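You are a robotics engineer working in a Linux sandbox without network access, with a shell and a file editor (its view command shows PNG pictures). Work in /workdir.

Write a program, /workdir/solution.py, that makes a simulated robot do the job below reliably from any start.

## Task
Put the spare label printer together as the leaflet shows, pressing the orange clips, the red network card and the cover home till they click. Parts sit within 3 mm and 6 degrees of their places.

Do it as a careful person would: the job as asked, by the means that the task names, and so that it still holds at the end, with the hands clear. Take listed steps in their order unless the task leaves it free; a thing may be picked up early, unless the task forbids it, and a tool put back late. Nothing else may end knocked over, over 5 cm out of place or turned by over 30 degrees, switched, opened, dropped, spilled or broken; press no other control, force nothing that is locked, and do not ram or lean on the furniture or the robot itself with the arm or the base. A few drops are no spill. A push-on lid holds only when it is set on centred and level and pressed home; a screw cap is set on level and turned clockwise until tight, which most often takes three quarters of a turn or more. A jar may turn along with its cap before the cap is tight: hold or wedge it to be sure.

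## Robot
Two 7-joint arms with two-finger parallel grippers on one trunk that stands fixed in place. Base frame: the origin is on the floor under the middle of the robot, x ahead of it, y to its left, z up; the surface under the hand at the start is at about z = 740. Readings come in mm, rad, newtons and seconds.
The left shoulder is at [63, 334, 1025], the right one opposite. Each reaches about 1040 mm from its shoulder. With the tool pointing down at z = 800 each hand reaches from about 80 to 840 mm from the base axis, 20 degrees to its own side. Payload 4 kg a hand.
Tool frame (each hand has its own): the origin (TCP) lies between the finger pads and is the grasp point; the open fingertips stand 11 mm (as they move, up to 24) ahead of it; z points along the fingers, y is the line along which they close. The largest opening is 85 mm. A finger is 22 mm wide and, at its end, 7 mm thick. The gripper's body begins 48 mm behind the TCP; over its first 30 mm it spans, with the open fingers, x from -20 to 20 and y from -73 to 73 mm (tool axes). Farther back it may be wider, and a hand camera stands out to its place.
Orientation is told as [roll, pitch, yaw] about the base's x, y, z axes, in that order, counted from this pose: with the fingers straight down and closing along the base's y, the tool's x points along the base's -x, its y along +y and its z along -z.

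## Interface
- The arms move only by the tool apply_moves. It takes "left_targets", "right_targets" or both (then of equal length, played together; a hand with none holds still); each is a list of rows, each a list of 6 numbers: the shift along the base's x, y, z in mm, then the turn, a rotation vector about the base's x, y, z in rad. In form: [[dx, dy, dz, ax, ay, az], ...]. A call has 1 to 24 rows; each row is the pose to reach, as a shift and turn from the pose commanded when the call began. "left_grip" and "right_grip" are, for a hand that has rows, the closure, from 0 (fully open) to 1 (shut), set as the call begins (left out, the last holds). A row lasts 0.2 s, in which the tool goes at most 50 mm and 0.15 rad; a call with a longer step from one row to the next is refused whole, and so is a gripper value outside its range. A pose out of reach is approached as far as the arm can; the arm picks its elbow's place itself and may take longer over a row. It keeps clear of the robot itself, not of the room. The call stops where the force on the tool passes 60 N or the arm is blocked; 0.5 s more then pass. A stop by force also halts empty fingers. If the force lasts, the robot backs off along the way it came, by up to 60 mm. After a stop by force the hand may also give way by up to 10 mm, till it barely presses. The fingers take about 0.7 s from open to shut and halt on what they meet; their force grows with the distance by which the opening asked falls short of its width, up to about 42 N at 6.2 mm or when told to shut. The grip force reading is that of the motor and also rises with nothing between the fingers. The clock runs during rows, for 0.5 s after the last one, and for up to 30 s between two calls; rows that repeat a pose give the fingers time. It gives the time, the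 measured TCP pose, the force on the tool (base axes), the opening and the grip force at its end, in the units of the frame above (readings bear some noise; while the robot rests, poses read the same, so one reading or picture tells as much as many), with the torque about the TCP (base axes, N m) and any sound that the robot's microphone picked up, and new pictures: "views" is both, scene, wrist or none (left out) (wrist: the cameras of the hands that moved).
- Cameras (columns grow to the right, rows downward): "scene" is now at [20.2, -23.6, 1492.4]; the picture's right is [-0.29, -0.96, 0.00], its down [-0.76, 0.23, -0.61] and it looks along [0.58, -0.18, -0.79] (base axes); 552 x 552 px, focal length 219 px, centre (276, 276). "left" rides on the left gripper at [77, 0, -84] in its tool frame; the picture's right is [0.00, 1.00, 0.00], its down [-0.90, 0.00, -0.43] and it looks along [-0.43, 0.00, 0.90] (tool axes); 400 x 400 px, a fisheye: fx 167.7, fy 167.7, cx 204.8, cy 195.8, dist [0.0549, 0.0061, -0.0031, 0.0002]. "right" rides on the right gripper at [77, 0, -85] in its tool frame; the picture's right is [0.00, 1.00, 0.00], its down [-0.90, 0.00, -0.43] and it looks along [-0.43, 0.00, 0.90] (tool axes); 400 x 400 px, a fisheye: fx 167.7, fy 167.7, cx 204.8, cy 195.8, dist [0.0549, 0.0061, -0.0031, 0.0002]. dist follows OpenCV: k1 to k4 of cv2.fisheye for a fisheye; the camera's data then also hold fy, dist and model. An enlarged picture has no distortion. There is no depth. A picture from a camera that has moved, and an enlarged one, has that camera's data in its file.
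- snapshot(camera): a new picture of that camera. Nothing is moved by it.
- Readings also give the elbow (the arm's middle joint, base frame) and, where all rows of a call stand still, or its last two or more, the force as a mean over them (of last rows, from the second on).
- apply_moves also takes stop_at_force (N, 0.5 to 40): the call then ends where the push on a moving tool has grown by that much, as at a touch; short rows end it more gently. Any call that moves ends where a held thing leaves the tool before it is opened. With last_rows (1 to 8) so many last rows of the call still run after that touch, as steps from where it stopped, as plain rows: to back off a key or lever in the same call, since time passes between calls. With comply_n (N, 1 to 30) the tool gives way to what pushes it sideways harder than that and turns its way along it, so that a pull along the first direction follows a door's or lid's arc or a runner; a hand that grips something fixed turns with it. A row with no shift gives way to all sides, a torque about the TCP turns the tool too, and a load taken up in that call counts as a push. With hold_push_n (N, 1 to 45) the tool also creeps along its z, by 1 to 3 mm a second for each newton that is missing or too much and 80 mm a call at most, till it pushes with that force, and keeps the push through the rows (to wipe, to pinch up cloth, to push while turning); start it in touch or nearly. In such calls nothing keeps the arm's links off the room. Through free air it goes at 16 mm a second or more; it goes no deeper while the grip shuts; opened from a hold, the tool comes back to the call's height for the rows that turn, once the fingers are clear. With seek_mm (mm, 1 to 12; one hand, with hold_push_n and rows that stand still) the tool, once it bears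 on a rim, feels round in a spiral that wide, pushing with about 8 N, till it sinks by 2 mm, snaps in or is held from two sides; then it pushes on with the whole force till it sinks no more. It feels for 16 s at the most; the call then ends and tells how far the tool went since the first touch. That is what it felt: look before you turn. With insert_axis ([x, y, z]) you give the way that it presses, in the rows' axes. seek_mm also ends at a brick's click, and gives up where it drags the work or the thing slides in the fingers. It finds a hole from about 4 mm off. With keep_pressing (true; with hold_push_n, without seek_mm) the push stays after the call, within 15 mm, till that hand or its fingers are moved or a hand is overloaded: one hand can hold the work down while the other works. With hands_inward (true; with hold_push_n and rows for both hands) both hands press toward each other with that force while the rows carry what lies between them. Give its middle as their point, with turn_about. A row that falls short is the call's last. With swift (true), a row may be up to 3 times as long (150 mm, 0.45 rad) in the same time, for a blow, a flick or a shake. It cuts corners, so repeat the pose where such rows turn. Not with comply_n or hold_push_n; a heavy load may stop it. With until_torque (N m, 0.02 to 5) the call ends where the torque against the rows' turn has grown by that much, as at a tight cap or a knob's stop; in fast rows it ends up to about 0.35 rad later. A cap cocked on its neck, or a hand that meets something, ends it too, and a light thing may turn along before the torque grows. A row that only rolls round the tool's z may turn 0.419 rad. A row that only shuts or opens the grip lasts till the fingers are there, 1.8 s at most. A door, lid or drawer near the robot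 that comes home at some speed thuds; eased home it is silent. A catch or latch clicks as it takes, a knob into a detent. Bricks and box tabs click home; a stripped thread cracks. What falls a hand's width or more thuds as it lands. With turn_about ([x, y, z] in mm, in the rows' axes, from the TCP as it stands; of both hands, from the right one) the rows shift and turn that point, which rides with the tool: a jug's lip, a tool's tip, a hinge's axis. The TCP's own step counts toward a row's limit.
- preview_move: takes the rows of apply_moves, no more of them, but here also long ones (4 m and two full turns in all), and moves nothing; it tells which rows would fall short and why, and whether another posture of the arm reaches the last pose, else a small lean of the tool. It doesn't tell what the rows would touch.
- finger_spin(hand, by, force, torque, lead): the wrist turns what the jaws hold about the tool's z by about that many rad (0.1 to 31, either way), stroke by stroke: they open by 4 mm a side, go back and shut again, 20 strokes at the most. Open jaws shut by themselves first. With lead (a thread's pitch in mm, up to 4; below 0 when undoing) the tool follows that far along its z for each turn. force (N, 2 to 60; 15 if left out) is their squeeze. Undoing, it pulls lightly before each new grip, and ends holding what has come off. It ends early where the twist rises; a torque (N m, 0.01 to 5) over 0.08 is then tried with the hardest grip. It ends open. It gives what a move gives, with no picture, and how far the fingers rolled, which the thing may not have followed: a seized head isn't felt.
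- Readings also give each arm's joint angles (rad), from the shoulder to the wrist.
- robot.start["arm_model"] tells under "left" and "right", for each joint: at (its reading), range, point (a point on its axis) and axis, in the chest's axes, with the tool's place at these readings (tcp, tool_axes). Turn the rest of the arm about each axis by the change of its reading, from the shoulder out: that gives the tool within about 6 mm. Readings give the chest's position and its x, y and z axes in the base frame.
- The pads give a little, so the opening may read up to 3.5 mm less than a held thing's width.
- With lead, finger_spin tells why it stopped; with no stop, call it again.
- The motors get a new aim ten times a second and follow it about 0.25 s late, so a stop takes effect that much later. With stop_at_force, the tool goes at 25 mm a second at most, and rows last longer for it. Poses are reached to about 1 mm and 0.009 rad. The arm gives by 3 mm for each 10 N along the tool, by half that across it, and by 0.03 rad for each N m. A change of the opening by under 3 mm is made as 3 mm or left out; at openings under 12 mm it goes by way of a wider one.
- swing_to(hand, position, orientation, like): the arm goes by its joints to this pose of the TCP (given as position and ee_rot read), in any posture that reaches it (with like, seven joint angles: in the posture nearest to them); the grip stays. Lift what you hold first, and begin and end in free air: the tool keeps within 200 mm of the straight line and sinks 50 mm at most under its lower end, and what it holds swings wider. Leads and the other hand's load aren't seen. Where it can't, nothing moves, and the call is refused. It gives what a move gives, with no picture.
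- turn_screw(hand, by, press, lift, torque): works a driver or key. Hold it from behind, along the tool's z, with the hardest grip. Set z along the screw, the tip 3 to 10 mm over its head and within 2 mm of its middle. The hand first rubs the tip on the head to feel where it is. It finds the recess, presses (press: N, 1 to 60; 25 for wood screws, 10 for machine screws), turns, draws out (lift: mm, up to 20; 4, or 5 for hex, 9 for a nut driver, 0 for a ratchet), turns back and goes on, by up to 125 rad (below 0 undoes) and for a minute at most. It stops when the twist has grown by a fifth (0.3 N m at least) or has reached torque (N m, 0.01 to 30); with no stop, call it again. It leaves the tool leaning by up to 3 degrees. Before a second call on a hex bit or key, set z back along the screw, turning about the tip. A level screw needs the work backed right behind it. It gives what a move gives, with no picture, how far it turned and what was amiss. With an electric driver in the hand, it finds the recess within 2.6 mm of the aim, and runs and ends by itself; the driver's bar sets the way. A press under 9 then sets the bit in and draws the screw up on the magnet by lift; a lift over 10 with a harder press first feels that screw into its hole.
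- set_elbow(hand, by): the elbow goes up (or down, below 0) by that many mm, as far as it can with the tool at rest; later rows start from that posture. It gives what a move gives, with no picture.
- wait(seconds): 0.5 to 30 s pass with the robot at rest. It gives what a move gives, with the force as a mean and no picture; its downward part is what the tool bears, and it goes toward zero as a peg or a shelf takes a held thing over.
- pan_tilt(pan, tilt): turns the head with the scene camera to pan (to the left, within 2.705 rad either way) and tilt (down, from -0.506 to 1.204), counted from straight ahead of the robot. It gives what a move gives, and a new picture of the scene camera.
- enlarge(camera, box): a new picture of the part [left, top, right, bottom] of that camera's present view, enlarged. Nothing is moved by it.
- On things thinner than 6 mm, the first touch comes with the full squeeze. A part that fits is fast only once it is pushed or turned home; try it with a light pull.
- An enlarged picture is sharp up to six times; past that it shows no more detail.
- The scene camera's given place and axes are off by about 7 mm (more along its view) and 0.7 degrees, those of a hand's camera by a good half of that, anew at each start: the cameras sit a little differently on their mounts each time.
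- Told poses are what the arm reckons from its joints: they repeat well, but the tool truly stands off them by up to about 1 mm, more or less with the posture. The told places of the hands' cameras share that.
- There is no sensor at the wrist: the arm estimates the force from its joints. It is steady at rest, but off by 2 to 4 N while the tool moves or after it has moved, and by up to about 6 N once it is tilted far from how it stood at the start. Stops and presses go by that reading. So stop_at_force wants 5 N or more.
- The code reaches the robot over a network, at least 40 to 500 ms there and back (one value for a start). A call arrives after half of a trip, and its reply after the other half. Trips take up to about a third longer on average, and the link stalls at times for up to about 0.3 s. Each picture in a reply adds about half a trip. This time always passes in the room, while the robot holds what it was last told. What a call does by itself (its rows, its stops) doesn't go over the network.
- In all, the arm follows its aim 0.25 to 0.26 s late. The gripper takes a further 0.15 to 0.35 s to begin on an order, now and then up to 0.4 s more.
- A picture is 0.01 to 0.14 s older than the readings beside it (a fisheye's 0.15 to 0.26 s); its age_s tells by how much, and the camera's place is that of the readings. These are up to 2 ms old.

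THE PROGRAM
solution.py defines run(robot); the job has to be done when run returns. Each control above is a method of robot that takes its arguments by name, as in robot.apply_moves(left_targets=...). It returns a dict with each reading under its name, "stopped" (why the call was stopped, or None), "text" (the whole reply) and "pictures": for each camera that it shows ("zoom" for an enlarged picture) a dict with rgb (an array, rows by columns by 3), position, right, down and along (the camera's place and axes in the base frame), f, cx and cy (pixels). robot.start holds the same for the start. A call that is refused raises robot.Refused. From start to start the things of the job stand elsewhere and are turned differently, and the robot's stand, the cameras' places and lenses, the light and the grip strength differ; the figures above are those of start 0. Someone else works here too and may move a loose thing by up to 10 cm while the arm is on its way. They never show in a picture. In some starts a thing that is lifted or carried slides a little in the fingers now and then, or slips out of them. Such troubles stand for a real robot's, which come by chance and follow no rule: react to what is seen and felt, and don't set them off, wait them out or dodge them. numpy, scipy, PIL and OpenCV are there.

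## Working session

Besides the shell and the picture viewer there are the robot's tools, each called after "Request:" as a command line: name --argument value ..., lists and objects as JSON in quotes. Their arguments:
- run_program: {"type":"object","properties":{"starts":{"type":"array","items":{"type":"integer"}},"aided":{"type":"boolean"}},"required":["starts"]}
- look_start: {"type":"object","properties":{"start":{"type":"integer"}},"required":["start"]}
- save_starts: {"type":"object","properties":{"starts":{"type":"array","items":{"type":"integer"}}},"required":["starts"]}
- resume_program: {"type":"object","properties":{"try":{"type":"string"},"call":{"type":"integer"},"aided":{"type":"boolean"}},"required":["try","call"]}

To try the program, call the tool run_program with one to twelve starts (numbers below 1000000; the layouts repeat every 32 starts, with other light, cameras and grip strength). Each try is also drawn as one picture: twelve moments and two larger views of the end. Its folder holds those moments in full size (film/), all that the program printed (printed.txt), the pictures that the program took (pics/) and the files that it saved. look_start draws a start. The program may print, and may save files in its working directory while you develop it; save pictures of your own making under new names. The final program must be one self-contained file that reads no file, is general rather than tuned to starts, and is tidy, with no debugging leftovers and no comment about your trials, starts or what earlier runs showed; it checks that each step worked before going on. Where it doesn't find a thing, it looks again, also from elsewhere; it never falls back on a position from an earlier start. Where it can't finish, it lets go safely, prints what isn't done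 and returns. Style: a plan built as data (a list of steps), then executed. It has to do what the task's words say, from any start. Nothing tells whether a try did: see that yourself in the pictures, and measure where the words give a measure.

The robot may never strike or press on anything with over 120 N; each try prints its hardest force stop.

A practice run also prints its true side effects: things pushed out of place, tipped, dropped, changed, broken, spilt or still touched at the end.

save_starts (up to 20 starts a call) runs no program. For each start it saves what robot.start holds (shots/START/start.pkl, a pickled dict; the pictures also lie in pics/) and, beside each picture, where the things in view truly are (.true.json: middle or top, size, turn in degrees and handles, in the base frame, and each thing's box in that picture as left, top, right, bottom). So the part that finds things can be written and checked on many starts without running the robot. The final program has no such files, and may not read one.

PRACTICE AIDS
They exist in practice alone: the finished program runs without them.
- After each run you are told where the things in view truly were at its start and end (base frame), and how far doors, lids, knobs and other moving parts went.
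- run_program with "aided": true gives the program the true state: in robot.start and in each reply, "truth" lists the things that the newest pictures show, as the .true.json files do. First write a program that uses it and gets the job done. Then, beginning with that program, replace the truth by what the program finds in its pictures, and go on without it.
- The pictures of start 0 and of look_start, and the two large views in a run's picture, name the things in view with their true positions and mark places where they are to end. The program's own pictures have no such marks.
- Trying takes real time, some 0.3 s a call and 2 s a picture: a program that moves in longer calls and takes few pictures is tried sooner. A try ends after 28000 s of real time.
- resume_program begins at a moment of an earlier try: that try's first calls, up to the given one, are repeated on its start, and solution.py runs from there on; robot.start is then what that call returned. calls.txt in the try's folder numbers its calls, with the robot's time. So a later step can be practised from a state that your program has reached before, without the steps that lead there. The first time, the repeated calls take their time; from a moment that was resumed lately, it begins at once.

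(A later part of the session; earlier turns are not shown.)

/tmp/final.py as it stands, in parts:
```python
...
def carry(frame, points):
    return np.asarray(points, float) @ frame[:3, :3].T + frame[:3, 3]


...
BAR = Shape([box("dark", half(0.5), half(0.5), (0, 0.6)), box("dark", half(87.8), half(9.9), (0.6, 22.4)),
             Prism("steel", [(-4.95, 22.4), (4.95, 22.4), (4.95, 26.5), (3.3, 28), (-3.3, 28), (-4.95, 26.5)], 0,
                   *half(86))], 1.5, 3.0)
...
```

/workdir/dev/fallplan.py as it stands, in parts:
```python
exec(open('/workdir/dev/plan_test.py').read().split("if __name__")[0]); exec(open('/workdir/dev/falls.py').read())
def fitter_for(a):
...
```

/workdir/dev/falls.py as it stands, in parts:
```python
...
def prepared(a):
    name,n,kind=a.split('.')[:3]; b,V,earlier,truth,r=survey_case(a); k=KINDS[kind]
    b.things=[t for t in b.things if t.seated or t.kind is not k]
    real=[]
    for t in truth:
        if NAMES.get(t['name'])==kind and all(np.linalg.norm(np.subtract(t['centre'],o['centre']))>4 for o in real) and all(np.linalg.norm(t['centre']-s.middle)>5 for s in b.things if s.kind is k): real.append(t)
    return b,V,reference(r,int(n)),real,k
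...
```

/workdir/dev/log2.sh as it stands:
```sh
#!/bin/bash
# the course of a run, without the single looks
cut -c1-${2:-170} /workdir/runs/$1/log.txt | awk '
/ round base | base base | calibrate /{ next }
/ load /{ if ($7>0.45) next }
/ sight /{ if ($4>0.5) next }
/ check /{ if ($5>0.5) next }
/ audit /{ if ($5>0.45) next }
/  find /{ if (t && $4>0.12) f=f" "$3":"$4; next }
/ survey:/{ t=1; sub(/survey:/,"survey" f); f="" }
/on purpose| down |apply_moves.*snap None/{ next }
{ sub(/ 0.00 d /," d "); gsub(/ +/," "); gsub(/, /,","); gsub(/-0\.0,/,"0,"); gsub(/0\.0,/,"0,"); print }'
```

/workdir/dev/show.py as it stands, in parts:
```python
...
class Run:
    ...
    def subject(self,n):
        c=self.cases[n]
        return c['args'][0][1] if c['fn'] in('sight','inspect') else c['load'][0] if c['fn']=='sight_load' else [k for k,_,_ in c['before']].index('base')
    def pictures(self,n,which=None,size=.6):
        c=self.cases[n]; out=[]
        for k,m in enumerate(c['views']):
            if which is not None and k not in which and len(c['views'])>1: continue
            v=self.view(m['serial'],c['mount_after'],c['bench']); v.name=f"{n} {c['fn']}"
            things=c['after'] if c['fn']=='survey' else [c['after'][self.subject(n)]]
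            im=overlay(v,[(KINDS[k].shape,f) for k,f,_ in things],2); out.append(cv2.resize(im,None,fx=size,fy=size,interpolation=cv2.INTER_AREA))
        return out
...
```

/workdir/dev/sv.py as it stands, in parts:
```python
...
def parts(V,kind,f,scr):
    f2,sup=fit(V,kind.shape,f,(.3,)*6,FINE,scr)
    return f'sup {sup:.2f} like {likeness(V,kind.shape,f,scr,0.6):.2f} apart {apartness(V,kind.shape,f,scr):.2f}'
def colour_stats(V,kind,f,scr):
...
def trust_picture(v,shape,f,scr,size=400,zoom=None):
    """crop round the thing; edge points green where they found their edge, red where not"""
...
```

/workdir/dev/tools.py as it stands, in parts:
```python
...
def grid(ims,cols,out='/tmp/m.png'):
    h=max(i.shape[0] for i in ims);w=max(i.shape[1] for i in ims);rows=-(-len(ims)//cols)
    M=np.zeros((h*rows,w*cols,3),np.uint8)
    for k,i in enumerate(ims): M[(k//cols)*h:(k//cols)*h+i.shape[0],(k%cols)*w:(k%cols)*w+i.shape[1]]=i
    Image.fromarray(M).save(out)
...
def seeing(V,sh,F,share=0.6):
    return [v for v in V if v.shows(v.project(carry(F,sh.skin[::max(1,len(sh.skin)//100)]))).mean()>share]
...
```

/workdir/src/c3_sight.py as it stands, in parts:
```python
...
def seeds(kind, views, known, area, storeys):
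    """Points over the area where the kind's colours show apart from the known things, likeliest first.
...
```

```bash
cd /workdir; cat dev/show.py dev/sv.py dev/tools.py; cat runs/030_start45/log.txt | tail -32 | cut -c1-200
```

```text
exec(open('/workdir/dev/tools.py').read())
def note(*a): pass
class Run:
    def __init__(self,name):
        self.dir=glob.glob(f'/workdir/runs/{name}')[0]; self.cases={}; self.metas={}
        with open(self.dir+'/cases.pkl','rb') as f:
            while True:
                try: c=pickle.load(f)
                except EOFError: break
                self.cases[c['n']]=c
                for m in c['views']: self.metas[m['serial']]=m
        self.files=sorted(glob.glob(self.dir+'/pics/*_zoom.png'),key=lambda f:int(os.path.basename(f).split('_')[0]))
    def view(self,serial,mount,bench):
        m=self.metas[serial]; T=m['told']
        v=View(dict(rgb=np.array(Image.open(self.files[serial]).convert('RGB')),position=T[:3,3],right=T[:3,0],down=T[:3,1],along=T[:3,2],f=m['f'],cx=m['centre'][0]+.5,cy=m['centre'][1]+.5),mount)
        v.tool=m['tool']; v.bench=bench; v.serial=serial; v.truth=m['truth']; v.screens=[(hand_shape(round(m['opening']),False),v.tool)]; v.opening=m['opening']
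        return v
    def setup(self,n):
        c=self.cases[n]; run=self; queue=[m['serial'] for m in c['views']]
        class A:
            mount=c['mount']; bench=c['bench']; load=None; side='right'; taken=[]
            tool=c['views'][0]['tool'] if c['views'] else None; opening=c['views'][0]['opening'] if c['views'] else 85
            def enlarge(s,*a): s.taken.append(run.view(queue.pop(0),s.mount,s.bench)); return s.taken[-1]
            close_up=enlarge
            def __getattr__(s,k):
                if k=='lengths': return np.array([420.,400,300])
                if k=='shoulder': return np.array([63.,-334,1025])
                return lambda *a:(np.zeros(6) if k=='polar' else pose((400,-300,1000),HAND_DOWN))
        b=Bench(A(),Counter(s.kind for s in PLAN)); b.travel=lambda *a:None
        for k,f,s in c['before']:
            t=Thing(KINDS[k],f); t.seated=next((p for p in PLAN if p.label==s),s); b.things.append(t)
            if k=='base': b.base=t
        if c['load']: b.arm.load=Load(b.things[c['load'][0]],*c['load'][1:])
        if c['fn']=='survey': b.round_views=[self.view(s,c['mount'],c['bench']) for s in c['round']]
        sv=[x for x in self.cases.values() if x['fn']=='survey' and x['n']<n]
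        if sv: b.clutter=sv[-1]['clutter']; b.area=sv[-1]['area']
        args=[b.things[a] if t=='thing' else [self.view(s,c['mount'],c['bench']) for s in a] if t=='views' else a for t,a in c['args']]
        if c['fn']=='sight_load' and not args: args=[True]
        return b,args
    def replay(self,n):
        b,args=self.setup(n)
        try: r=getattr(b,self.cases[n]['fn'])(*args)
        except Trouble as e: r=e
        return b,args,r
    def subject(self,n):
        c=self.cases[n]
        return c['args'][0][1] if c['fn'] in('sight','inspect') else c['load'][0] if c['fn']=='sight_load' else [k for k,_,_ in c['before']].index('base')
    def pictures(self,n,which=None,size=.6):
        c=self.cases[n]; out=[]
        for k,m in enumerate(c['views']):
            if which is not None and k not in which and len(c['views'])>1: continue
            v=self.view(m['serial'],c['mount_after'],c['bench']); v.name=f"{n} {c['fn']}"
            things=c['after'] if c['fn']=='survey' else [c['after'][self.subject(n)]]
            im=overlay(v,[(KINDS[k].shape,f) for k,f,_ in things],2); out.append(cv2.resize(im,None,fx=size,fy=size,interpolation=cv2.INTER_AREA))
        return out
if __name__=='__main__':
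    r=Run(sys.argv[1]); ims=[]
    for a in sys.argv[2:]:
        n,*w=map(int,a.split('.')); ims+=r.pictures(n,w or None)
    grid(ims,3 if len(ims)!=4 else 2)
__name__='x'; exec(open('/workdir/dev/show.py').read())
def survey_case(a):
    """bench as the survey left it, its views, and the earlier round views"""
    name,n=a.split('.')[:2]; r=Run(name); c=r.cases[int(n)]; b,args=r.setup(int(n))
    V=[r.view(m['serial'],c['mount_after'],c['bench']) for m in c['views']]
    earlier=b.round_views; b.round_views=V[-4:]; b.area=c['area']; b.clutter=c['clutter']; b.things=[]
    for k,f,s in c['after']:
        t=Thing(KINDS[k],f); t.seated=next((p for p in PLAN if p.label==s),s); b.things.append(t)
        if k=='base': b.base=t
    truth=[t for v in V for t in v.truth or []]
    return b,V,earlier,truth,r
def parts(V,kind,f,scr):
    f2,sup=fit(V,kind.shape,f,(.3,)*6,FINE,scr)
    return f'sup {sup:.2f} like {likeness(V,kind.shape,f,scr,0.6):.2f} apart {apartness(V,kind.shape,f,scr):.2f}'
def colour_stats(V,kind,f,scr):
    import collections; out=collections.defaultdict(list)
    for v in V:
        P=Patches(v,kind.shape,f,scr,800); px=v.project(P.points); ok=P.open&v.shows(px)
        if not ok.any(): continue
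        logs=sample(v.logs,px[ok][None])[0]-v.bench; up=unit(P.areas[ok])[:,2]>0.7
        for c in np.unique(P.colours[ok]):
            for u in (True,False):
                m=(P.colours[ok]==c)&(up==u)
                if m.sum()>10: out[str(c),'top' if u else 'side'].append(np.r_[np.median(chroma(logs[m])-NEUTRAL,0),np.median(logs[m].mean(1))])
    return {k:(np.round(np.median(x,0),2).tolist(),np.round(np.array(x)[:,2].min(),2),np.round(np.array(x)[:,2].max(),2)) for k,x in out.items()}
def trust_picture(v,shape,f,scr,size=400,zoom=None):
    """crop round the thing; edge points green where they found their edge, red where not"""
    px=v.project(carry(f,shape.corners)); lo,hi=px.min(0),px.max(0); mid=(lo+hi)/2; z=zoom or min(size/((hi-lo).max()+16),8)
    M=np.array([[z,0,size/2-z*mid[0]],[0,z,size/2-z*mid[1]]])
    im=cv2.warpAffine((255*(v.rgb/255.)**.65).astype(np.uint8),M,(size,size),flags=cv2.INTER_CUBIC)
    t=Trace(v,shape,f,1.0,scr)
    if len(t.points):
        _,w=t.pull(t.offsets(f),0.4)
        for p,x in zip(t.pixels@M[:,:2].T+M[:,2],w): cv2.circle(im,tuple(np.round(p).astype(int).tolist()),1,(int(255*(1-x)),int(255*x),0),-1)
    return im
import json,glob,sys,os,time
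from PIL import Image, ImageDraw
_src=''.join(open(f).read() for f in sorted(glob.glob('/workdir/src/*.py')))
exec(compile(_src,'src','exec'))
def loadv(name,mount=None):
    name=name.replace('.png','')
    p=json.load(open(name+'.json')); p['rgb']=np.array(Image.open(name+'.png').convert('RGB'))
    v=View(p,mount); v.name=os.path.basename(name); v.meta=p
    return v
def overlay(v,items,scale=2,gamma=0.7):
    im=(255*(v.rgb/255.)**gamma).astype(np.uint8)
    im=cv2.resize(im,None,fx=scale,fy=scale,interpolation=cv2.INTER_CUBIC)
    cols=[(255,0,255),(255,255,0),(0,255,255),(255,0,0),(0,255,0)]
    for k,(sh,fr) in enumerate(items):
        ch=sh.visible_edges(carry(inv(fr),v.eye)); w=carry(fr,sh.edge_points[ch])
        if not len(w): continue
        w=w[~v.screened(w,[it for j,it in enumerate(items) if j!=k])]
        for p in v.project(w):
            x,y=(p+.5)*scale-.5
            if 0<=x<im.shape[1]-1 and 0<=y<im.shape[0]-1: im[int(round(y)),int(round(x))]=cols[k%5]; 
            if scale>=2 and 0<=x<im.shape[1]-2 and 0<=y<im.shape[0]-2: im[int(y):int(y)+2,int(x):int(x)+2]=cols[k%5]
    cv2.putText(im,getattr(v,'name',''),(3,12),0,0.4,(255,255,0))
    return im
def ortho(v,frame,axis,level,r1,r2,ppm=6,gamma=0.6,grid=10):
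    a=np.arange(r1[0],r1[1],1/ppm); b=np.arange(r2[1],r2[0],-1/ppm)
    A,B=np.meshgrid(a,b); P=np.zeros(A.shape+(3,)); ac=[i for i in range(3) if i!=axis]
    P[...,ac[0]]=A;P[...,ac[1]]=B;P[...,axis]=level
    px=v.project(carry(frame,P)).astype(np.float32)
    im=cv2.remap(v.rgb,px[...,0],px[...,1],cv2.INTER_CUBIC)
    im=(255*(im/255.)**gamma).astype(np.uint8)
    for x in range(int(np.ceil(r1[0]/grid)*grid),int(r1[1]),grid):
        u=int(round((x-r1[0])*ppm)); im[::4,u]=(255,255,0); cv2.putText(im,str(x),(u+1,10),0,0.33,(255,255,0))
    for y in range(int(np.ceil(r2[0]/grid)*grid),int(r2[1]),grid):
        u=min(int(round((r2[1]-y)*ppm)),im.shape[0]-1); im[u,::4]=(255,255,0); cv2.putText(im,str(y),(1,u-2),0,0.33,(255,255,0))
    cv2.putText(im,f"{getattr(v,'name','')} {'xyz'[axis]}={level}",(30,24),0,0.4,(0,255,255))
    return im
def grid(ims,cols,out='/tmp/m.png'):
    h=max(i.shape[0] for i in ims);w=max(i.shape[1] for i in ims);rows=-(-len(ims)//cols)
    M=np.zeros((h*rows,w*cols,3),np.uint8)
    for k,i in enumerate(ims): M[(k//cols)*h:(k//cols)*h+i.shape[0],(k%cols)*w:(k%cols)*w+i.shape[1]]=i
    Image.fromarray(M).save(out)
def ps(T): return f"{np.round(T[:3,3],2)} rot {np.round(Rotation.from_matrix(T[:3,:3]).as_euler('xyz',degrees=True),2)}"
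def tri(V,F,obs):
    A=np.zeros((3,3));b=np.zeros(3);L=[]
    for n,px in obs.items():
        v=V[n];d=v.rays(np.array(px,float));P=np.eye(3)-np.outer(d,d);A+=P;b+=P@v.eye;L.append((P,v.eye))
    X=np.linalg.solve(A,b)
    return np.round(carry(inv(F),X),1),np.round([np.linalg.norm(P@(X-e)) for P,e in L],1)
def refine_params(build,P,free,sets,widths=(1.5,1,0.6,0.4,0.3,0.3),pvs=(0.4,0.08),mount_prior=(4,0.6),fprior=ON_BENCH,pprior=2.0,step=1.5):
    """sets: list of dict(views,F,M). Refines params, frames, mounts and a small per-camera-position error."""
    for width in widths:
        S=Shape(build(P),step,50)
        # barycentric description
        def pts(prisms):
            out=np.zeros((len(S.edge_points),3))
            for i,(pi,ei,sh) in enumerate(bary):
                e=prisms[pi].edges[ei]; out[i]=e[0]+sh*(e[1]-e[0])
            return out
        bary=[]
        for p,w,pi in zip(S.edge_points,S.edge_ways,S.edge_prism):
            E=S.prisms[pi].edges; a=np.array([e[0] for e in E]); b=np.array([e[1] for e in E])
            t=((p-a)*(b-a)).sum(1)/((b-a)**2).sum(1); d=np.linalg.norm(a+np.clip(t,0,1)[:,None]*(b-a)-p,axis=1); k=d.argmin(); bary.append((pi,k,t[k]))
        p0=pts(S.prisms); dP=[(pts(build({**P,k:P[k]+0.01}))-p0)/0.01 for k in free]
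        n=len(free); prior=[pprior]*n; rows=[]; groups={}
        for s in sets:
            s['o']=len(prior); prior+=list(s.get('fprior',fprior))+[mount_prior[0]]*3+[mount_prior[1]]*3
            s.setdefault('err',{})
            for v in s['views']:
                g=tuple(np.round(v.told[:3,3]/3)); 
                g=next((h for h in s['err'] if np.abs(np.subtract(h,g)).max()<=1),g); v.g=g
                s['err'].setdefault(g,np.zeros(6))
                if (id(s),g) not in groups: groups[(id(s),g)]=len(prior); prior+=[pvs[0]]*3+[pvs[1]]*3
        N=len(prior); prior=np.array(prior,float); cur=np.zeros(N)
        pv=lambda x:pose(x[:3],rot(np.radians(x[3:])))
        for s in sets:
            for v in s['views']:
                e=s['err'][v.g]; v.mount=s['M']@pv(e); t=Trace(v,S,s['F'],2.5*width)
                if not len(t.points): continue
                J=np.zeros((len(t.points),N)); T=inv(v.frame)@s['F']
                for k in range(n): J[:,k]=((v.pixels(carry(T,t.points+0.01*dP[k][t.chosen]))-t.pixels)*t.normals).sum(1)/0.01
                piv=carry(s['F'],S.middle); g=groups[(id(s),v.g)]; cur[g:g+6]=e
                for k in range(6):
                    x=np.eye(6)[k]*0.01
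                    J[:,s['o']+k]=t.offsets(nudged(s['F'],piv,x))/0.01
                    J[:,s['o']+6+k]=J[:,g+k]=t.offsets(s['F'],v.mount@pv(x))/0.01
                rows.append((t,J/t.scale[:,None]))
        x=np.zeros(N)
        for it in range(8):
            A=np.diag(1/prior**2); b=-(x+cur)/prior**2; tr=[]
            for t,J in rows:
                m,w=t.pull(t.scale*(J@x),width); tr.append(w); w=w/max(width,.5)**2/4
                A+=J.T@(w[:,None]*J); b+=J.T@(w*m)
            x+=np.linalg.solve(A,b)
        P={**P,**{k:P[k]+x[i] for i,k in enumerate(free)}}
        for s in sets:
            s['F']=nudged(s['F'],carry(s['F'],S.middle),x[s['o']:s['o']+6]); s['M']=s['M']@pv(x[s['o']+6:s['o']+12])
            for g in s['err']: k=groups[(id(s),g)]; s['err'][g]=s['err'][g]+x[k:k+6]
            for v in s['views']: v.mount=s['M']@pv(s['err'][v.g])
        print(width,'support',np.concatenate(tr).mean().round(3))
    sd=np.sqrt(np.diag(np.linalg.inv(A)))
    print(', '.join(f'{k}={P[k]:.2f}'+(f'(+-{sd[i]:.1f})' if sd[i]>0.25 else '') for i,k in enumerate(free)))
    for s in sets: print(ps(s['F']),'|',ps(s['M']),'| err rms',np.round(np.sqrt(np.mean(np.array(list(s['err'].values()))**2,0)),2))
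    return P
import pickle
NAMES={'spare printer base':'base','platen roller':'roller','print head':'head','peel bar':'bar','narrow label roll':'roll','roll guide':'guide','battery pack':'battery','bearing clip':'clip','network card':'card','spare printer cover':'cover','parts board':'board'}
def truth_of(s):
    out=[]
    for t in json.load(open(f'/workdir/data/{s}/truth.json')):
        if not any(o['name']==t['name'] and np.linalg.norm(np.subtract(o['centre'],t['centre']))<5 for o in out): out.append(t)
    return out
def dataset(s,pat='s*',mount=None):
    if mount is None and os.path.exists(f'/workdir/data/cal{s}.pkl'): mount=pickle.load(open(f'/workdir/data/cal{s}.pkl','rb'))['M']
    V=[]
    for f in sorted(glob.glob(f'/workdir/data/{s}/{pat}.png')):
        if not os.path.exists(f[:-4]+'.json'): continue
        v=loadv(f,mount); v.tool=np.array(v.meta['tool']); v.screens=[(hand_shape(85,False),v.tool)]; V.append(v)
    return V
def true_pose(t):
    n=NAMES.get(t['name'],t['name']); c=np.array(t['centre'],float); y=t['yaw']
    sh=globals()[n.upper()]
    if n in('roller','roll'): R=rot_z(y-90)
    elif n=='card': R=rot_z(y)@rot_y(-90)
    else: R=rot_z(y)
    p=c-R@sh.middle
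    if n in('base','board','leaflet','cover','bar','guide','battery','clip'): p[2]=t['foot_top_z'][0]
    return sh,pose(p,R)
def seeing(V,sh,F,share=0.6):
    return [v for v in V if v.shows(v.project(carry(F,sh.skin[::max(1,len(sh.skin)//100)]))).mean()>share]
import io,contextlib
def qfit(*a,**k):
    buf=io.StringIO()
    with contextlib.redirect_stdout(buf): P=refine_params(*a,**k)
    print([l for l in buf.getvalue().split('\n') if 'rms' not in l][-3:-1]); return P
def fitted(s): return [(n,globals()[n.upper()],G) for n,G,sup in pickle.load(open(f'/workdir/data/fit{s}.pkl','rb'))]
def part_sets(name,starts=range(16),share=0.9):
    sets=[]
    for s in starts:
        V=dataset(s)
        for n,sh,G in fitted(s):
            if n==name and (n!='head' or abs(G[2,3]-740)<1.5):
                W=[v for v in seeing(V,sh,G,share)]
                if n=='head': G=pose([*G[:2,3],740],rot_z(heading(G[:3,0])))
                sets.append(dict(views=W,F=G,M=V[0].mount,fprior=np.array([2,2,.3,.01,.01,2]))); break
    return sets
def true_near(truth,kind,middle):
    c=[t for t in truth or [] if NAMES.get(t['name'],t['name'])==kind]
    if not c: return None
    return min(c,key=lambda t:np.linalg.norm(np.subtract(t['centre'],middle)))
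   51 load 0.75 0.75 0.75 bar 0.75 d [0.0, -0.1, -0.0] a [-0.1, -0.1, -0.1]
   52 load 0.70 0.70 0.70 bar 0.70 d [0.1, -0.0, 0.2] a [-0.2, 0.1, 0.1]
   52 down bar 0.00 d [-0.4, 0.1, 1.1] a [-0.2, -0.1, -0.2]
peel bar via right 6.6 10.0 (28, 20)
   53 sight bar 0.34 d [-0.0, -0.8, -0.4] a [-0.6, -0.0, -0.0]
peel bar: the bar is not where it was
   54 calibrate base 0.57 d [0.0, 0.1, -0.0] a [0.0, -0.0, -0.0]
      find bar 0 0.15 [851. 290. 754.]
      find bar 0 0.09 [ 194. -408.  754.]
      find bar 1 0.21 [ 193. -266.  745.]
      find bar 1 0.20 [ 191. -403.  745.]
      find bar 2 0.07 [ 856. -562.  766.]
      find bar 2 0.02 [ 766. -558.  849.]
      find bar 3 0.17 [ 206. -271.  778.]
   54 examine bar 0.04 d [13.7, -19.0, -44.3] a [18.3, -52.0, -140.5]
      find bar 3 0.06 [ 400. -981.  816.]
   54 audit 0.65 head 0.64 d [0.5, -0.6, -0.0] a [1.7, 0.6, 0.0]
   54 survey: [] 13 34520
peel bar: no bar is in view
   55 calibrate base 0.57 d [-0.1, -0.1, 0.0] a [-0.0, -0.0, 0.0]
      find bar 0 0.16 [ 195. -366.  754.]
      find bar 0 0.09 [550. 128. 754.]
      find bar 1 0.17 [ 187. -352.  745.]
      find bar 1 0.11 [188. -33. 745.]
      find bar 2 0.16 [ 539. -438.  741.]
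   55 examine bar 0.16 d [17.3, 29.6, 4.1] a [-48.5, 71.7, -97.2]
      find bar 2 0.09 [ 831. -528.  742.]
      find bar 3 0.06 [204. -78. 847.]
      find bar 3 0.06 [ 231. -480.  872.]
   55 audit 0.66 head 0.66 d [0.5, -0.6, -0.1] a [1.8, 0.4, 0.1]
   55 survey: [] 13 36191
peel bar: no bar is in view
```

```bash
cd /workdir; cat src/c1_view.py; cat dev/falls.py; cat dev/falls.txt | tr '\n' ' '
```

```text
# ---------------------------------------------------------------------------
# Pictures, and fitting shapes to the edges in them
# ---------------------------------------------------------------------------
class View:
    """A picture with its camera; mount is the camera's true pose seen from its told pose."""

    def __init__(self, picture, mount=None):
        self.rgb = picture["rgb"]
        axes = np.array([picture["right"], picture["down"], picture["along"]], float).T
        self.told = pose(picture["position"], Rotation.from_matrix(axes).as_matrix())
        self.mount = np.eye(4) if mount is None else mount
        self.focal = picture["f"]
        self.centre = np.array([picture["cx"], picture["cy"]]) - 0.5
        self.bend = picture["dist"] if picture.get("model") == "fisheye" else None
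        self.tones = cv2.GaussianBlur(np.log(self.rgb.astype(np.float32) + 20), (0, 0), 0.7)
        self.logs = np.log(cv2.GaussianBlur(self.rgb.astype(np.float32), (0, 0), 1.0) + 4)
        self.screens, self.bench, self.shares, self.weight, self.sums = [], None, None, 1.0, {}

    def coloured(self, names):
        """For each pixel, the chance that it has one of these colours."""
        if names not in self.sums:
            self.shares = self.shares or colour_shares(self.logs - self.bench.astype(np.float32))
            self.sums = dict(list(self.sums.items())[-3:])
            self.sums[names] = self.weight * sum(self.shares[name].astype(np.float32) for name in names)
        return self.sums[names]

    @property
    def frame(self):
        return self.told @ self.mount

    @property
    def eye(self):
        return self.frame[:3, 3]

    def pixels(self, local):
        if self.bend is None:
            return self.centre + self.focal * local[..., :2] / np.maximum(local[..., 2:], 1.0)
        off = np.linalg.norm(local[..., :2], axis=-1, keepdims=True) + 1e-9
        angle = np.arctan2(off, local[..., 2:])
        bent = angle * (1 + sum(k * angle ** (2 * i + 2) for i, k in enumerate(self.bend)))
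        return self.centre + self.focal * bent * local[..., :2] / off

    def project(self, points):
        return self.pixels(carry(inv(self.frame), points))

    def rays(self, pixels):
        flat = (np.asarray(pixels, float) - self.centre) / self.focal
        if self.bend is not None:
            bent = np.linalg.norm(flat, axis=-1, keepdims=True) + 1e-9
            angle = bent
            for _ in range(6):
                angle = bent / (1 + sum(k * angle ** (2 * i + 2) for i, k in enumerate(self.bend)))
            flat = flat / bent * np.tan(np.minimum(angle, 1.5))
        return unit(np.concatenate([flat, np.ones_like(flat[..., :1])], -1)) @ self.frame[:3, :3].T

    def ground(self, pixels, height):
        rays = self.rays(pixels)
        return self.eye + rays * (height - self.eye[2]) / np.minimum(rays[..., 2:], -1e-3)

    def shows(self, pixels, margin=2):
        return np.all((pixels >= margin) & (pixels <= np.array(self.rgb.shape[1::-1]) - 1 - margin), axis=-1)

    def screened(self, points, screens=()):
        """Which of the points lie behind the view's own screens, or the given (shape, pose) pairs."""
        hidden = np.zeros(len(points), bool)
        for shape, frame in (*self.screens, *screens):
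            back = inv(frame)
            hidden |= shape.hides(carry(back, self.eye), carry(back, points))
        return hidden


def sample(image, pixels):
    flat = pixels.reshape(len(pixels), -1, 2).astype(np.float32)
    values = cv2.remap(image, flat[..., 0], flat[..., 1], cv2.INTER_LINEAR, borderMode=cv2.BORDER_REPLICATE)
    return values.reshape(pixels.shape[:-1] + image.shape[2:])


class Trace:
    """The visible edge points of a shape in one view, and the picture's edges near each."""

    def __init__(self, view, shape, frame, reach, screens=()):
        chosen = shape.visible_edges(carry(inv(frame), view.eye))
        world = carry(frame, shape.edge_points[chosen])
        pixels = view.project(world)
        keep = view.shows(pixels, 4)
        keep[keep] = ~view.screened(world[keep], screens)
        chosen, world, pixels = chosen[keep], world[keep], pixels[keep]
        ways = view.project(world + 0.5 * shape.edge_ways[chosen] @ frame[:3, :3].T) - pixels
        self.view, self.chosen, self.points, self.pixels = view, chosen, shape.edge_points[chosen], pixels
        self.normals = unit(ways)[:, ::-1] * [1, -1]
        self.scale = 1 / np.linalg.norm(
            np.cross(view.rays(pixels + self.normals), world - view.eye), axis=1)
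        self.peaks, self.strengths = np.zeros((2, len(chosen), 4))
        if len(chosen):
            self.find_peaks(unit(ways), int(np.clip(reach * np.median(self.scale), 3, 40)) + 2)

    def find_peaks(self, ways, span):
        steps = np.arange(-span, span + 1.0)
        line = self.pixels[:, None] + steps[None, :, None] * self.normals[:, None]
        profile = sum(sample(self.view.tones, line + k * ways[:, None]) for k in (-2, -1, 0, 1, 2)) / 5
        slope = np.linalg.norm(profile[:, 2:] - profile[:, :-2], axis=2)
        before, here, after = slope[:, :-2], slope[:, 1:-1], slope[:, 2:]
        height = np.where((here > before) & (here >= after) & self.view.shows(line[:, 2:-2]), here, 0)
        place = steps[2:-2] + 0.5 * (before - after) / np.minimum(before - 2 * here + after, -1e-6)
        best = np.argsort(-height, axis=1)[:, :4]
        self.peaks = np.take_along_axis(place, best, 1)
        height = np.take_along_axis(height, best, 1)
        self.strengths = np.clip((height - 0.04) / 0.25, 0, 1)

    def offsets(self, frame, mount=None):
        """How far (pixels) each point has moved along its normal, with the shape at this pose."""
        camera = self.view.frame if mount is None else self.view.told @ mount
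        moved = self.view.pixels(carry(inv(camera) @ frame, self.points))
        return ((moved - self.pixels) * self.normals).sum(1)

    def pull(self, offsets, width):
        """Each point's miss (mm) from its likeliest edge, and the trust in that edge."""
        miss = (self.peaks - offsets[:, None]) / self.scale[:, None]
        spread = np.maximum(width, 0.7 / self.scale)[:, None]
        trust = self.strengths * np.exp(-0.5 * (miss / spread) ** 2)
        best = trust.argmax(1)[:, None]
        return np.take_along_axis(miss, best, 1)[:, 0], np.take_along_axis(trust, best, 1)[:, 0]


def settle(measure, count, prior, widths):
    """Robust least squares over count numbers that start at zero.

    measure(values) gives the offsets of each trace; prior holds the numbers' expected spread.
    Returns the numbers, and the share of the edge points that found their edge.
    """
    values = np.zeros(count)
    support = 0.0
    for width in widths:
        traces = measure(values, width)
        if not sum(len(t.points) for t, _ in traces):
            return values, 0.0
        start = values.copy()
        base = [offsets(start) for _, offsets in traces]
        slopes = [np.stack([(offsets(start + 1e-2 * step) - zero) / (1e-2 * t.scale) for step in np.eye(count)], 1)
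                  for (t, offsets), zero in zip(traces, base)]
        for _ in range(6):
            matrix, vector = np.diag(1 / prior ** 2), -values / prior ** 2
            trusts = []
            for (trace, _), zero, slope in zip(traces, base, slopes):
                miss, trust = trace.pull(zero + trace.scale * (slope @ (values - start)), width)
                weight = trust / max(width, 0.5) ** 2 / 4
                matrix += slope.T @ (weight[:, None] * slope)
                vector += slope.T @ (weight * miss)
                trusts.append(trust)
            values += np.linalg.solve(matrix, vector)
        support = sum(map(np.sum, trusts)) / (sum(map(len, trusts)) + 8)
    return values, support


def nudged(frame, pivot, values, axes=np.eye(3)):
    """The pose shifted by values[:3] (mm) and turned by values[3:] (degrees) about the pivot."""
    return pose(pivot + axes @ values[:3], rot(axes @ np.radians(values[3:6]))) @ shifted(frame, -pivot)


# How far off (mm) edges are looked for in the rounds of a fit, and how freely a pose may move (mm, degrees)
FINE = (1.0, 0.5, 0.4, 0.4)
MEDIUM = (2.0, *FINE)
COARSE = (5.0, 3.0, *MEDIUM)
ON_BENCH = np.array([8, 8, 0.01, 0.01, 0.01, 10])
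ANY_WAY = np.array([8, 8, 8, 10, 10, 10.0])


def fit(views, shape, frame, freedom=ON_BENCH, widths=(2.0, 1.0, 0.5, 0.4), screens=(), axes=np.eye(3), pivot=None):
    """Refine a shape's pose on the edges in the views; gives the pose and its support (0 to 1).

    freedom holds how far it may be expected to shift along and turn about the axes, at the pivot.
    """
    placed = functools.partial(nudged, frame, carry(frame, shape.middle) if pivot is None else pivot, axes=axes)

    def measure(values, width):
        traces = [Trace(v, shape, placed(values), 2.5 * width, screens) for v in views]
        return [(t, lambda x, t=t: t.offsets(placed(x))) for t in traces]

    values, support = settle(measure, 6, np.asarray(freedom, float), widths)
    return placed(values), support


def fit_mount(views, shape, frame, mount, widths, screens=()):
    """Refine both a shape's pose on the bench and the camera's mount, from views taken all round it."""
    pivot = carry(frame, shape.middle)

    def remounted(values):
        return mount @ pose(values[6:9], rot(np.radians(values[9:])))

    def measure(values, width):
        for view in views:
            view.mount = remounted(values)
        traces = [Trace(v, shape, nudged(frame, pivot, values), 2.5 * width, screens) for v in views]
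        return [(t, lambda x, t=t: t.offsets(nudged(frame, pivot, x), remounted(x))) for t in traces]

    values, support = settle(measure, 12, np.r_[ON_BENCH, 4, 4, 8, 0.6, 0.6, 0.6], widths)
    for view in views:
        view.mount = remounted(values)
    return nudged(frame, pivot, values), remounted(values), support


exec(open('/workdir/dev/sv.py').read())
import re
def reference(r,n):
    """the round views of the last inspection, or of the first survey"""
    c=[c for c in r.cases.values() if c['n']<n and (c['fn']=='inspect' or c['n']==1)][-1]
    return [r.view(m['serial'],c['mount_after'],c['bench']) for m in c['views'][-4:]]
def prepared(a):
    name,n,kind=a.split('.')[:3]; b,V,earlier,truth,r=survey_case(a); k=KINDS[kind]
    b.things=[t for t in b.things if t.seated or t.kind is not k]
    real=[]
    for t in truth:
        if NAMES.get(t['name'])==kind and all(np.linalg.norm(np.subtract(t['centre'],o['centre']))>4 for o in real) and all(np.linalg.norm(t['centre']-s.middle)>5 for s in b.things if s.kind is k): real.append(t)
    return b,V,reference(r,int(n)),real,k
def tilt_of(k,f):
    return np.degrees(np.arccos(np.clip(f[2,2],-1,1)))
def test(a):
    global note
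    b,V,ref,real,k=prepared(a); log=[]; note=lambda w,*x:log.append(w); t0=time.time()
    fresh=[changes(v,e) for v,e in zip(b.round_views,ref)]
    b.look_round=lambda t:best_views(V,t.shape,t.middle,b.screens(t),4)
    b.find(k,V,fresh,True); out=[]
    for t in real:
        mine=min(b.loose(k.name),key=lambda s:np.linalg.norm(s.middle-t['centre']),default=None)
        e=np.linalg.norm(mine.middle-t['centre']) if mine else 999
        out.append(f"{'ok' if e<3 else 'MISS'} {np.round(t['centre']).astype(int).tolist()} e {e:.1f} tilt {t.get('tilt',0)}/{tilt_of(k,mine.frame) if mine else 0:.0f}")
    print(a,f'{time.time()-t0:.0f}s',len(log),' | '.join(out),flush=True)
    return b,V,real,k
if sys.argv[0].endswith('falls.py'):
    for a in sys.argv[1:]: test(a)
021_start8.5.roller 021_start8.17.clip 021_start8.33.clip 021_start8.51.head 021_start8.68.bar 021_start8.69.bar 021_start9.5.roller 021_start9.17.clip 021_start9.26.clip 021_start9.51.bar 021_start9.64.roll 021_start9.80.guide 021_start9.128.guide 021_start9.156.card 020_start1.77.card 020_start1.101.battery 
```

```bash
cd /workdir; export OMP_NUM_THREADS=1 OPENBLAS_NUM_THREADS=1; cat > /tmp/a.py <<'E'
exec(open('/workdir/dev/falls.py').read().split("if sys.argv")[0])
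r=Run('030_start45')
c=r.cases[53]; k,f,_=c['before'][r.subject(53)]; print(ps(f), carry(f,BAR.middle))
ims=r.pictures(53,size=.4)
b,V,ref,real,k=prepared('030_start45.54.bar'); print(real)
S=seeing(V,BAR,f,0.3)
for v in S:
    scr=[]
    print(v.serial, parts([v],k,f,scr), np.round(v.eye))
    ims.append(trust_picture(v,BAR,f,scr,300))
print(colour_stats(S,k,f,[]))
print(np.round(seeds(k,V,b.things,b.area,[[6,18,34]])[:14]))
print(np.round(seeds(k,V,b.things,b.area,[[h] for h in range(6,100,6)])[:14]))
grid([cv2.resize(i,(300,300)) for i in ims],4)
E
python3 /tmp/a.py
```

```text
[337.88 -17.   783.9 ] rot [-150.  -90.    0.] [350.  -10.  783.9]
[{'name': 'peel bar', 'centre': [349.0, -9.0, 784.0], 'size': [88.0, 10.0, 28.0], 'yaw': 36.0, 'tilt': 90, 'foot_top_z': [740.0, 828.0]}]
180 sup 0.62 like 0.25 apart 0.88 [ 428. -410. 1133.]
182 sup 0.68 like 0.71 apart 0.92 [ 407. -185. 1134.]
185 sup 0.54 like 0.80 apart 0.98 [ 262.  -12. 1134.]
186 sup 0.56 like 0.48 apart 0.95 [ 437.   80. 1132.]
187 sup 0.54 like 0.44 apart 0.93 [ 437.   80. 1132.]
188 sup 0.63 like 0.54 apart 0.94 [ 566.  -99. 1133.]
190 sup 0.72 like 0.63 apart 0.95 [ 616. -316. 1134.]
{('dark', 'side'): ([-0.29, 0.01, -1.28], np.float64(-1.52), np.float64(-0.76)), ('dark', 'top'): ([-0.06, 0.06, -0.34], np.float64(-0.55), np.float64(-0.17)), ('steel', 'side'): ([-0.27, -0.1, -0.34], np.float64(-0.4), np.float64(-0.26))}
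[[ 200.   26.  746.]
 [ 830.  281.  746.]
 [ 200. -427.  746.]
 [ 575.  131.  746.]
 [1013.  -37.  746.]
 [ 518.  131.  746.]
 [ 200. -517.  746.]
 [ 575.   71.  746.]
 [ 521.   71.  746.]
 [1010.   92.  746.]
 [1010.  152.  746.]
 [ 644.  296.  746.]
 [ 590.  296.  746.]
 [1010. -622.  746.]]
[[  200.    26.   836.]
 [  995.   -25.   794.]
 [  392. -1000.   800.]
 [  215.  -523.   836.]
 [  641.   296.   776.]
 [  221.  -772.   836.]
 [  200.  -193.   836.]
 [  209.  -436.   794.]
 [  227.   203.   836.]
 [  236.  -931.   830.]
 [  668.   296.   800.]
 [  767. -1000.   800.]
 [  989.  -805.   806.]
 [  998.  -676.   794.]]<sys>:0: UserWarning: Gimbal lock detected. Setting third angle to zero since it is not possible to uniquely determine all angles.
```

View /tmp/m.png

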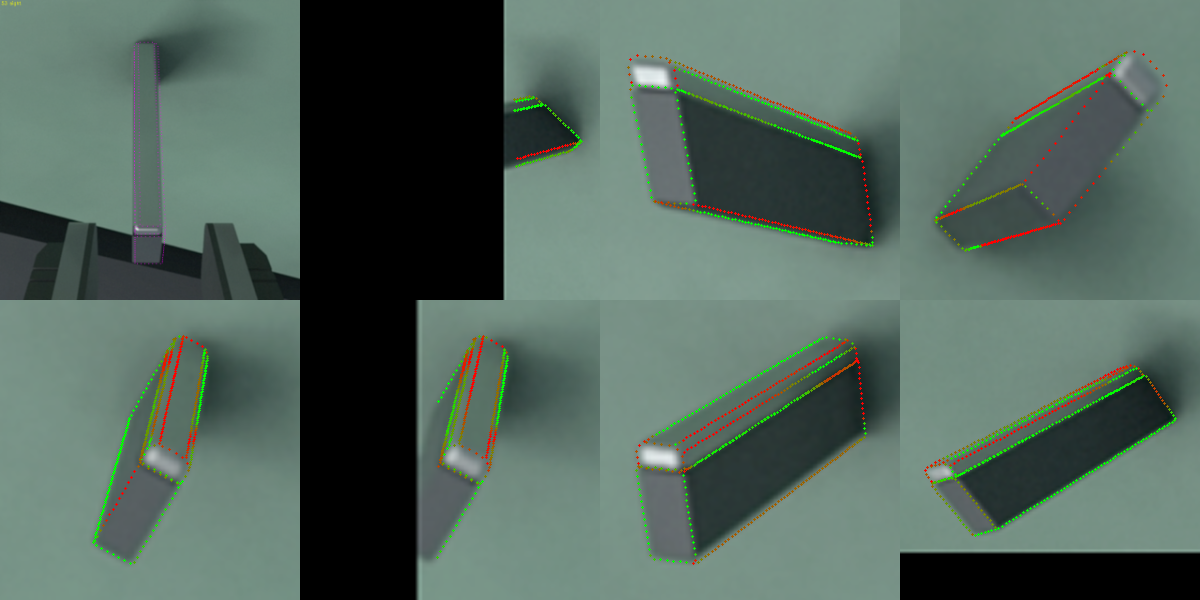

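```bash
cd /workdir; sed -n 1,200p runs/030_start45/log.txt | grep -v find | sed -n 12,62p | cut -c1-150; grep -h " in clip\|seek clip" runs/0[12]9_*/log.txt runs/02[02]_*/log.txt runs/030_*/log.txt | awk '{print $2,$6,$7,$8}' | tr -d '[],' | awk '{printf "%s%s ", ($1=="seek"?"S":""), $4}'
```

```text
    8 base base 0.71 d [-0.1, -0.1, -0.1] a [0.0, -0.0, -0.1]
    8 in roller 0.00 d [-0.2, 0.1, -0.4] a [0.4, -0.1, -0.0]
    9 round base 0.58 d [0.3, 0.1, -0.0] a [0.0, -0.0, 0.1]
    9 check 0.60 roller 0.60 d [-0.4, 0.5, 0.4] a [0.4, 0.1, -0.0]
left clip direct right 2.4 29.0 (47, 39)
   10 sight clip 0.59 d [-0.4, -0.1, -0.0] a [-0.0, -0.0, 0.7]
   11 sight clip 0.64 d [0.1, 0.1, -0.0] a [-0.0, -0.0, -0.1]
   12 load 0.59 0.57 0.77 clip 0.59 d [-0.5, -0.6, -0.0] a [-0.0, -0.0, -0.0]
   13 load 0.67 0.72 0.83 clip 0.67 d [0.2, 0.1, -0.0] a [-0.0, -0.1, -0.0]
   14 base base 0.66 d [-0.1, 0.0, -0.0] a [0.0, -0.0, -0.0]
   15 load 0.73 0.75 0.82 clip 0.73 d [0.3, -0.0, 0.0] a [0.0, 0.0, -0.0]
   16 base base 0.65 d [0.0, -0.5, 0.0] a [0.0, -0.0, 0.1]
   16 in clip 0.00 d [0.2, 0.1, 5.0] a [-0.1, -0.4, 0.0]
   17 load 0.68 0.68 0.82 clip 0.68 d [-0.1, 0.0, 0.0] a [-0.0, -0.0, -0.0]
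   18 base base 0.67 d [-0.0, 0.3, -0.0] a [0.0, -0.0, -0.1]
   19 load 0.72 0.73 0.82 clip 0.72 d [0.2, -0.0, 0.0] a [0.0, 0.0, -0.0]
   20 base base 0.68 d [-0.1, -0.1, 0.0] a [0.0, -0.0, 0.0]
   20 in clip 0.00 d [-0.0, 0.2, 4.5] a [-0.2, -0.0, 0.2]
      ! apply_moves 498.8 None stopped in row 12 (right hand): it sank and bears again, or is held from two sides; the commanded pose is now the measu
   20 seek clip 0.00 d [1.3, -4.5, 0.8] a [0.4, 0.5, 0.9]
      ! apply_moves 502.1 snap None
   20 pressed snap clip 0.00 d [1.4, -3.9, -0.4] a [0.6, 0.1, 0.9]
   21 round base 0.57 d [1.1, -2.3, -0.1] a [-0.0, 0.0, 1.0]
   21 check 0.54 clip 0.54 d [0.1, 0.3, -0.1] a [0.6, -1.0, -0.8]
right clip direct right 3.1 20.0 (38, 30)
   22 sight clip 0.74 d [0.3, -0.8, -0.0] a [0.0, 0.0, -1.5]
   23 sight clip 0.79 d [-0.0, 0.0, -0.0] a [0.0, 0.0, -0.2]
   24 load 0.69 0.68 0.82 clip 0.69 d [-0.1, 0.4, 0.0] a [0.0, 0.0, -0.1]
      ! apply_moves 581.9 None stopped in row 15 (right hand): the held thing left the tool; the commanded pose is now the measured one
right clip: the clip slipped out of the fingers
   25 calibrate base 0.58 d [0.1, 0.1, -0.0] a [0.0, -0.0, 0.0]
   25 examine clip 0.52 d [0.0, -0.3, 0.0] a [-0.0, -0.0, 0.9]
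   25 audit 0.67 roller 0.67 d [-0.8, 0.6, 0.0] a [0.8, 0.5, -0.0]
   25 survey: [('clip', [479, -536, 748], [0.0, 0.0, 1.0])] 14 31819
right clip direct right 2.3 20.0 (38, 30)
   26 sight clip 0.74 d [-0.1, 0.0, -0.0] a [0.0, 0.0, 0.4]
   27 sight clip 0.77 d [0.0, -0.1, -0.0] a [0.0, 0.0, 0.0]
   28 load 0.69 0.68 0.78 clip 0.69 d [-0.5, -0.0, 0.0] a [-0.0, -0.1, -0.0]
   29 load 0.74 0.77 0.83 clip 0.74 d [0.2, 0.4, 0.0] a [0.0, 0.1, -0.2]
   30 base base 0.64 d [-0.1, 0.3, 0.1] a [-0.0, -0.0, 0.1]
   31 load 0.75 0.76 0.82 clip 0.75 d [0.1, 0.0, 0.0] a [0.0, 0.1, -0.3]
   32 base base 0.66 d [-0.3, -0.2, -0.0] a [-0.0, -0.0, -0.0]
   32 in clip 0.00 d [-0.3, -0.1, 3.1] a [-0.1, 0.2, 0.1]
   33 load 0.75 0.75 0.84 clip 0.75 d [-0.1, 0.1, 0.0] a [0.0, 0.1, -0.1]
   34 base base 0.65 d [0.3, 0.1, -0.1] a [0.0, -0.0, 0.0]
   35 load 0.79 0.77 0.82 clip 0.79 d [-0.3, -0.2, 0.0] a [0.0, 0.1, -0.2]
   36 base base 0.67 d [-0.2, -0.1, 0.2] a [-0.0, -0.0, -0.0]
   36 in clip 0.00 d [-0.5, 0.1, 3.1] a [-0.3, 0.1, 0.3]
      ! apply_moves 856.1 None stopped in row 12 (right hand): it sank and bears again, or is held from two sides; the commanded pose is now the measu
   36 seek clip 0.00 d [2.6, 4.0, -0.2] a [-0.6, 0.7, 0.2]
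      ! apply_moves 859.4 snap None
2.4 1.7 0.5 1.2 -0.9 2.1 2.3 0.1 0.1 0.6 2.3 4.8 4.8 S1.0 1.2 0.8 0.6 1.0 0.7 0.4 0.1 0.6 0.7 0.4 0.4 0.7 0.8 1.0 0.6 0.5 0.5 1.4 0.5 0.9 0.7 0.6 5.6 5.1 S1.4 0.8 0.3 0.7 1.0 0.8 0.7 0.7 0.6 0.8 1.1 5.0 4.5 S0.8 3.1 3.1 S-0.2 0.7 0.5 0.9 1.2 
```

```bash
cd /workdir; cat /tmp/t6.py; dev/log2.sh 030_start47 200 | tail -32
```

```text
__name__='x'; exec(open('/workdir/dev/show.py').read())
r=Run(sys.argv[1])
for n in map(int,sys.argv[2:]):
    c=r.cases[n]; i=r.subject(n); k,f,_=c['after'][i]; B=[f for k,f,_ in c['after'] if k=='base'][0]
    m=carry(f,KINDS[k].shape.middle); t=true_near(c['views'][-1]['truth'],k,m)
    print(n,c['fn'],k,np.round(m,1),t and (t['centre'],t.get('turn')), t and np.round(B[:3,:3].T@(m-t['centre']),2), round(heading(f[:,0]),2))
 51 survey 2:0.47 [('roll',[718,-309,791],[0,0,1.0])] 14 15701
left guide direct right 5.9 60.0 (78,65)
 59 in guide d [0.1,-0.4,0.4] a [-0.2,0.1,-0.4]
right guide via right 5.9 6.0 (24,16)
right guide direct right 5.9 60.0 (78,65)
 71 in guide d [0.5,0.4,-0.5] a [0,-0.3,0.2]
network card via right 22.0 52.0 (70,62)
network card via right 8.5 36.0 (54,46)
network card direct right 2.1 36.0 (54,46)
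 87 in card d [-0.4,0.2,3.4] a [0.1,0.2,-0.0]
 87 pressed snap card d [-0.4,-0.4,-1.2] a [0.1,0.2,0.1]
battery direct right 1.8 50.0 (68,60)
 95 in battery d [0,-0.6,0.6] a [-0.3,0.1,0.1]
cover direct right 2.9 54.0 (72,64)
 ! apply_moves 1497.7 None stopped in row 4 (right hand): the held thing left the tool; the commanded pose is now the measured one
cover: the cover slipped out of the fingers
 100 examine cover 0.55 d [-0.1,-0.2,-1.1] a [0,0,0.1]
 100 survey 0:0.60 [('cover',[745,-546,770],[0,0,1.0])] 14 15419
cover direct right 3.9 16.0 (34,26)
 102 sight cover 0.36 d [0,0,0.0] a [0,0,-0.0]
cover: the cover is not where it was
 103 examine cover 0.55 d [-0.1,0,-0.0] a [0,0,-0.1]
 103 survey 0:0.61 [('cover',[670,-556,771],[0,0,1.0])] 14 15221
cover direct right 2.0 16.0 (34,26)
 ! apply_moves 1829.9 None stopped in row 4 (right hand): the held thing left the tool; the commanded pose is now the measured one
cover: the cover slipped out of the fingers
 107 examine cover 0.56 d [0,-0.1,-1.0] a [0.1,-0.1,0.0]
 107 survey 0:0.57 [('cover',[659,-556,770],[0,0,1.0])] 14 19324
cover direct right 2.0 16.0 (34,26)
 114 in cover d [0.3,-0.4,2.3] a [0.1,0,-0.0]
 114 pressed snap cover d [0,-0.4,0.7] a [0.4,0.1,0.0]
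The printer is put together.
```

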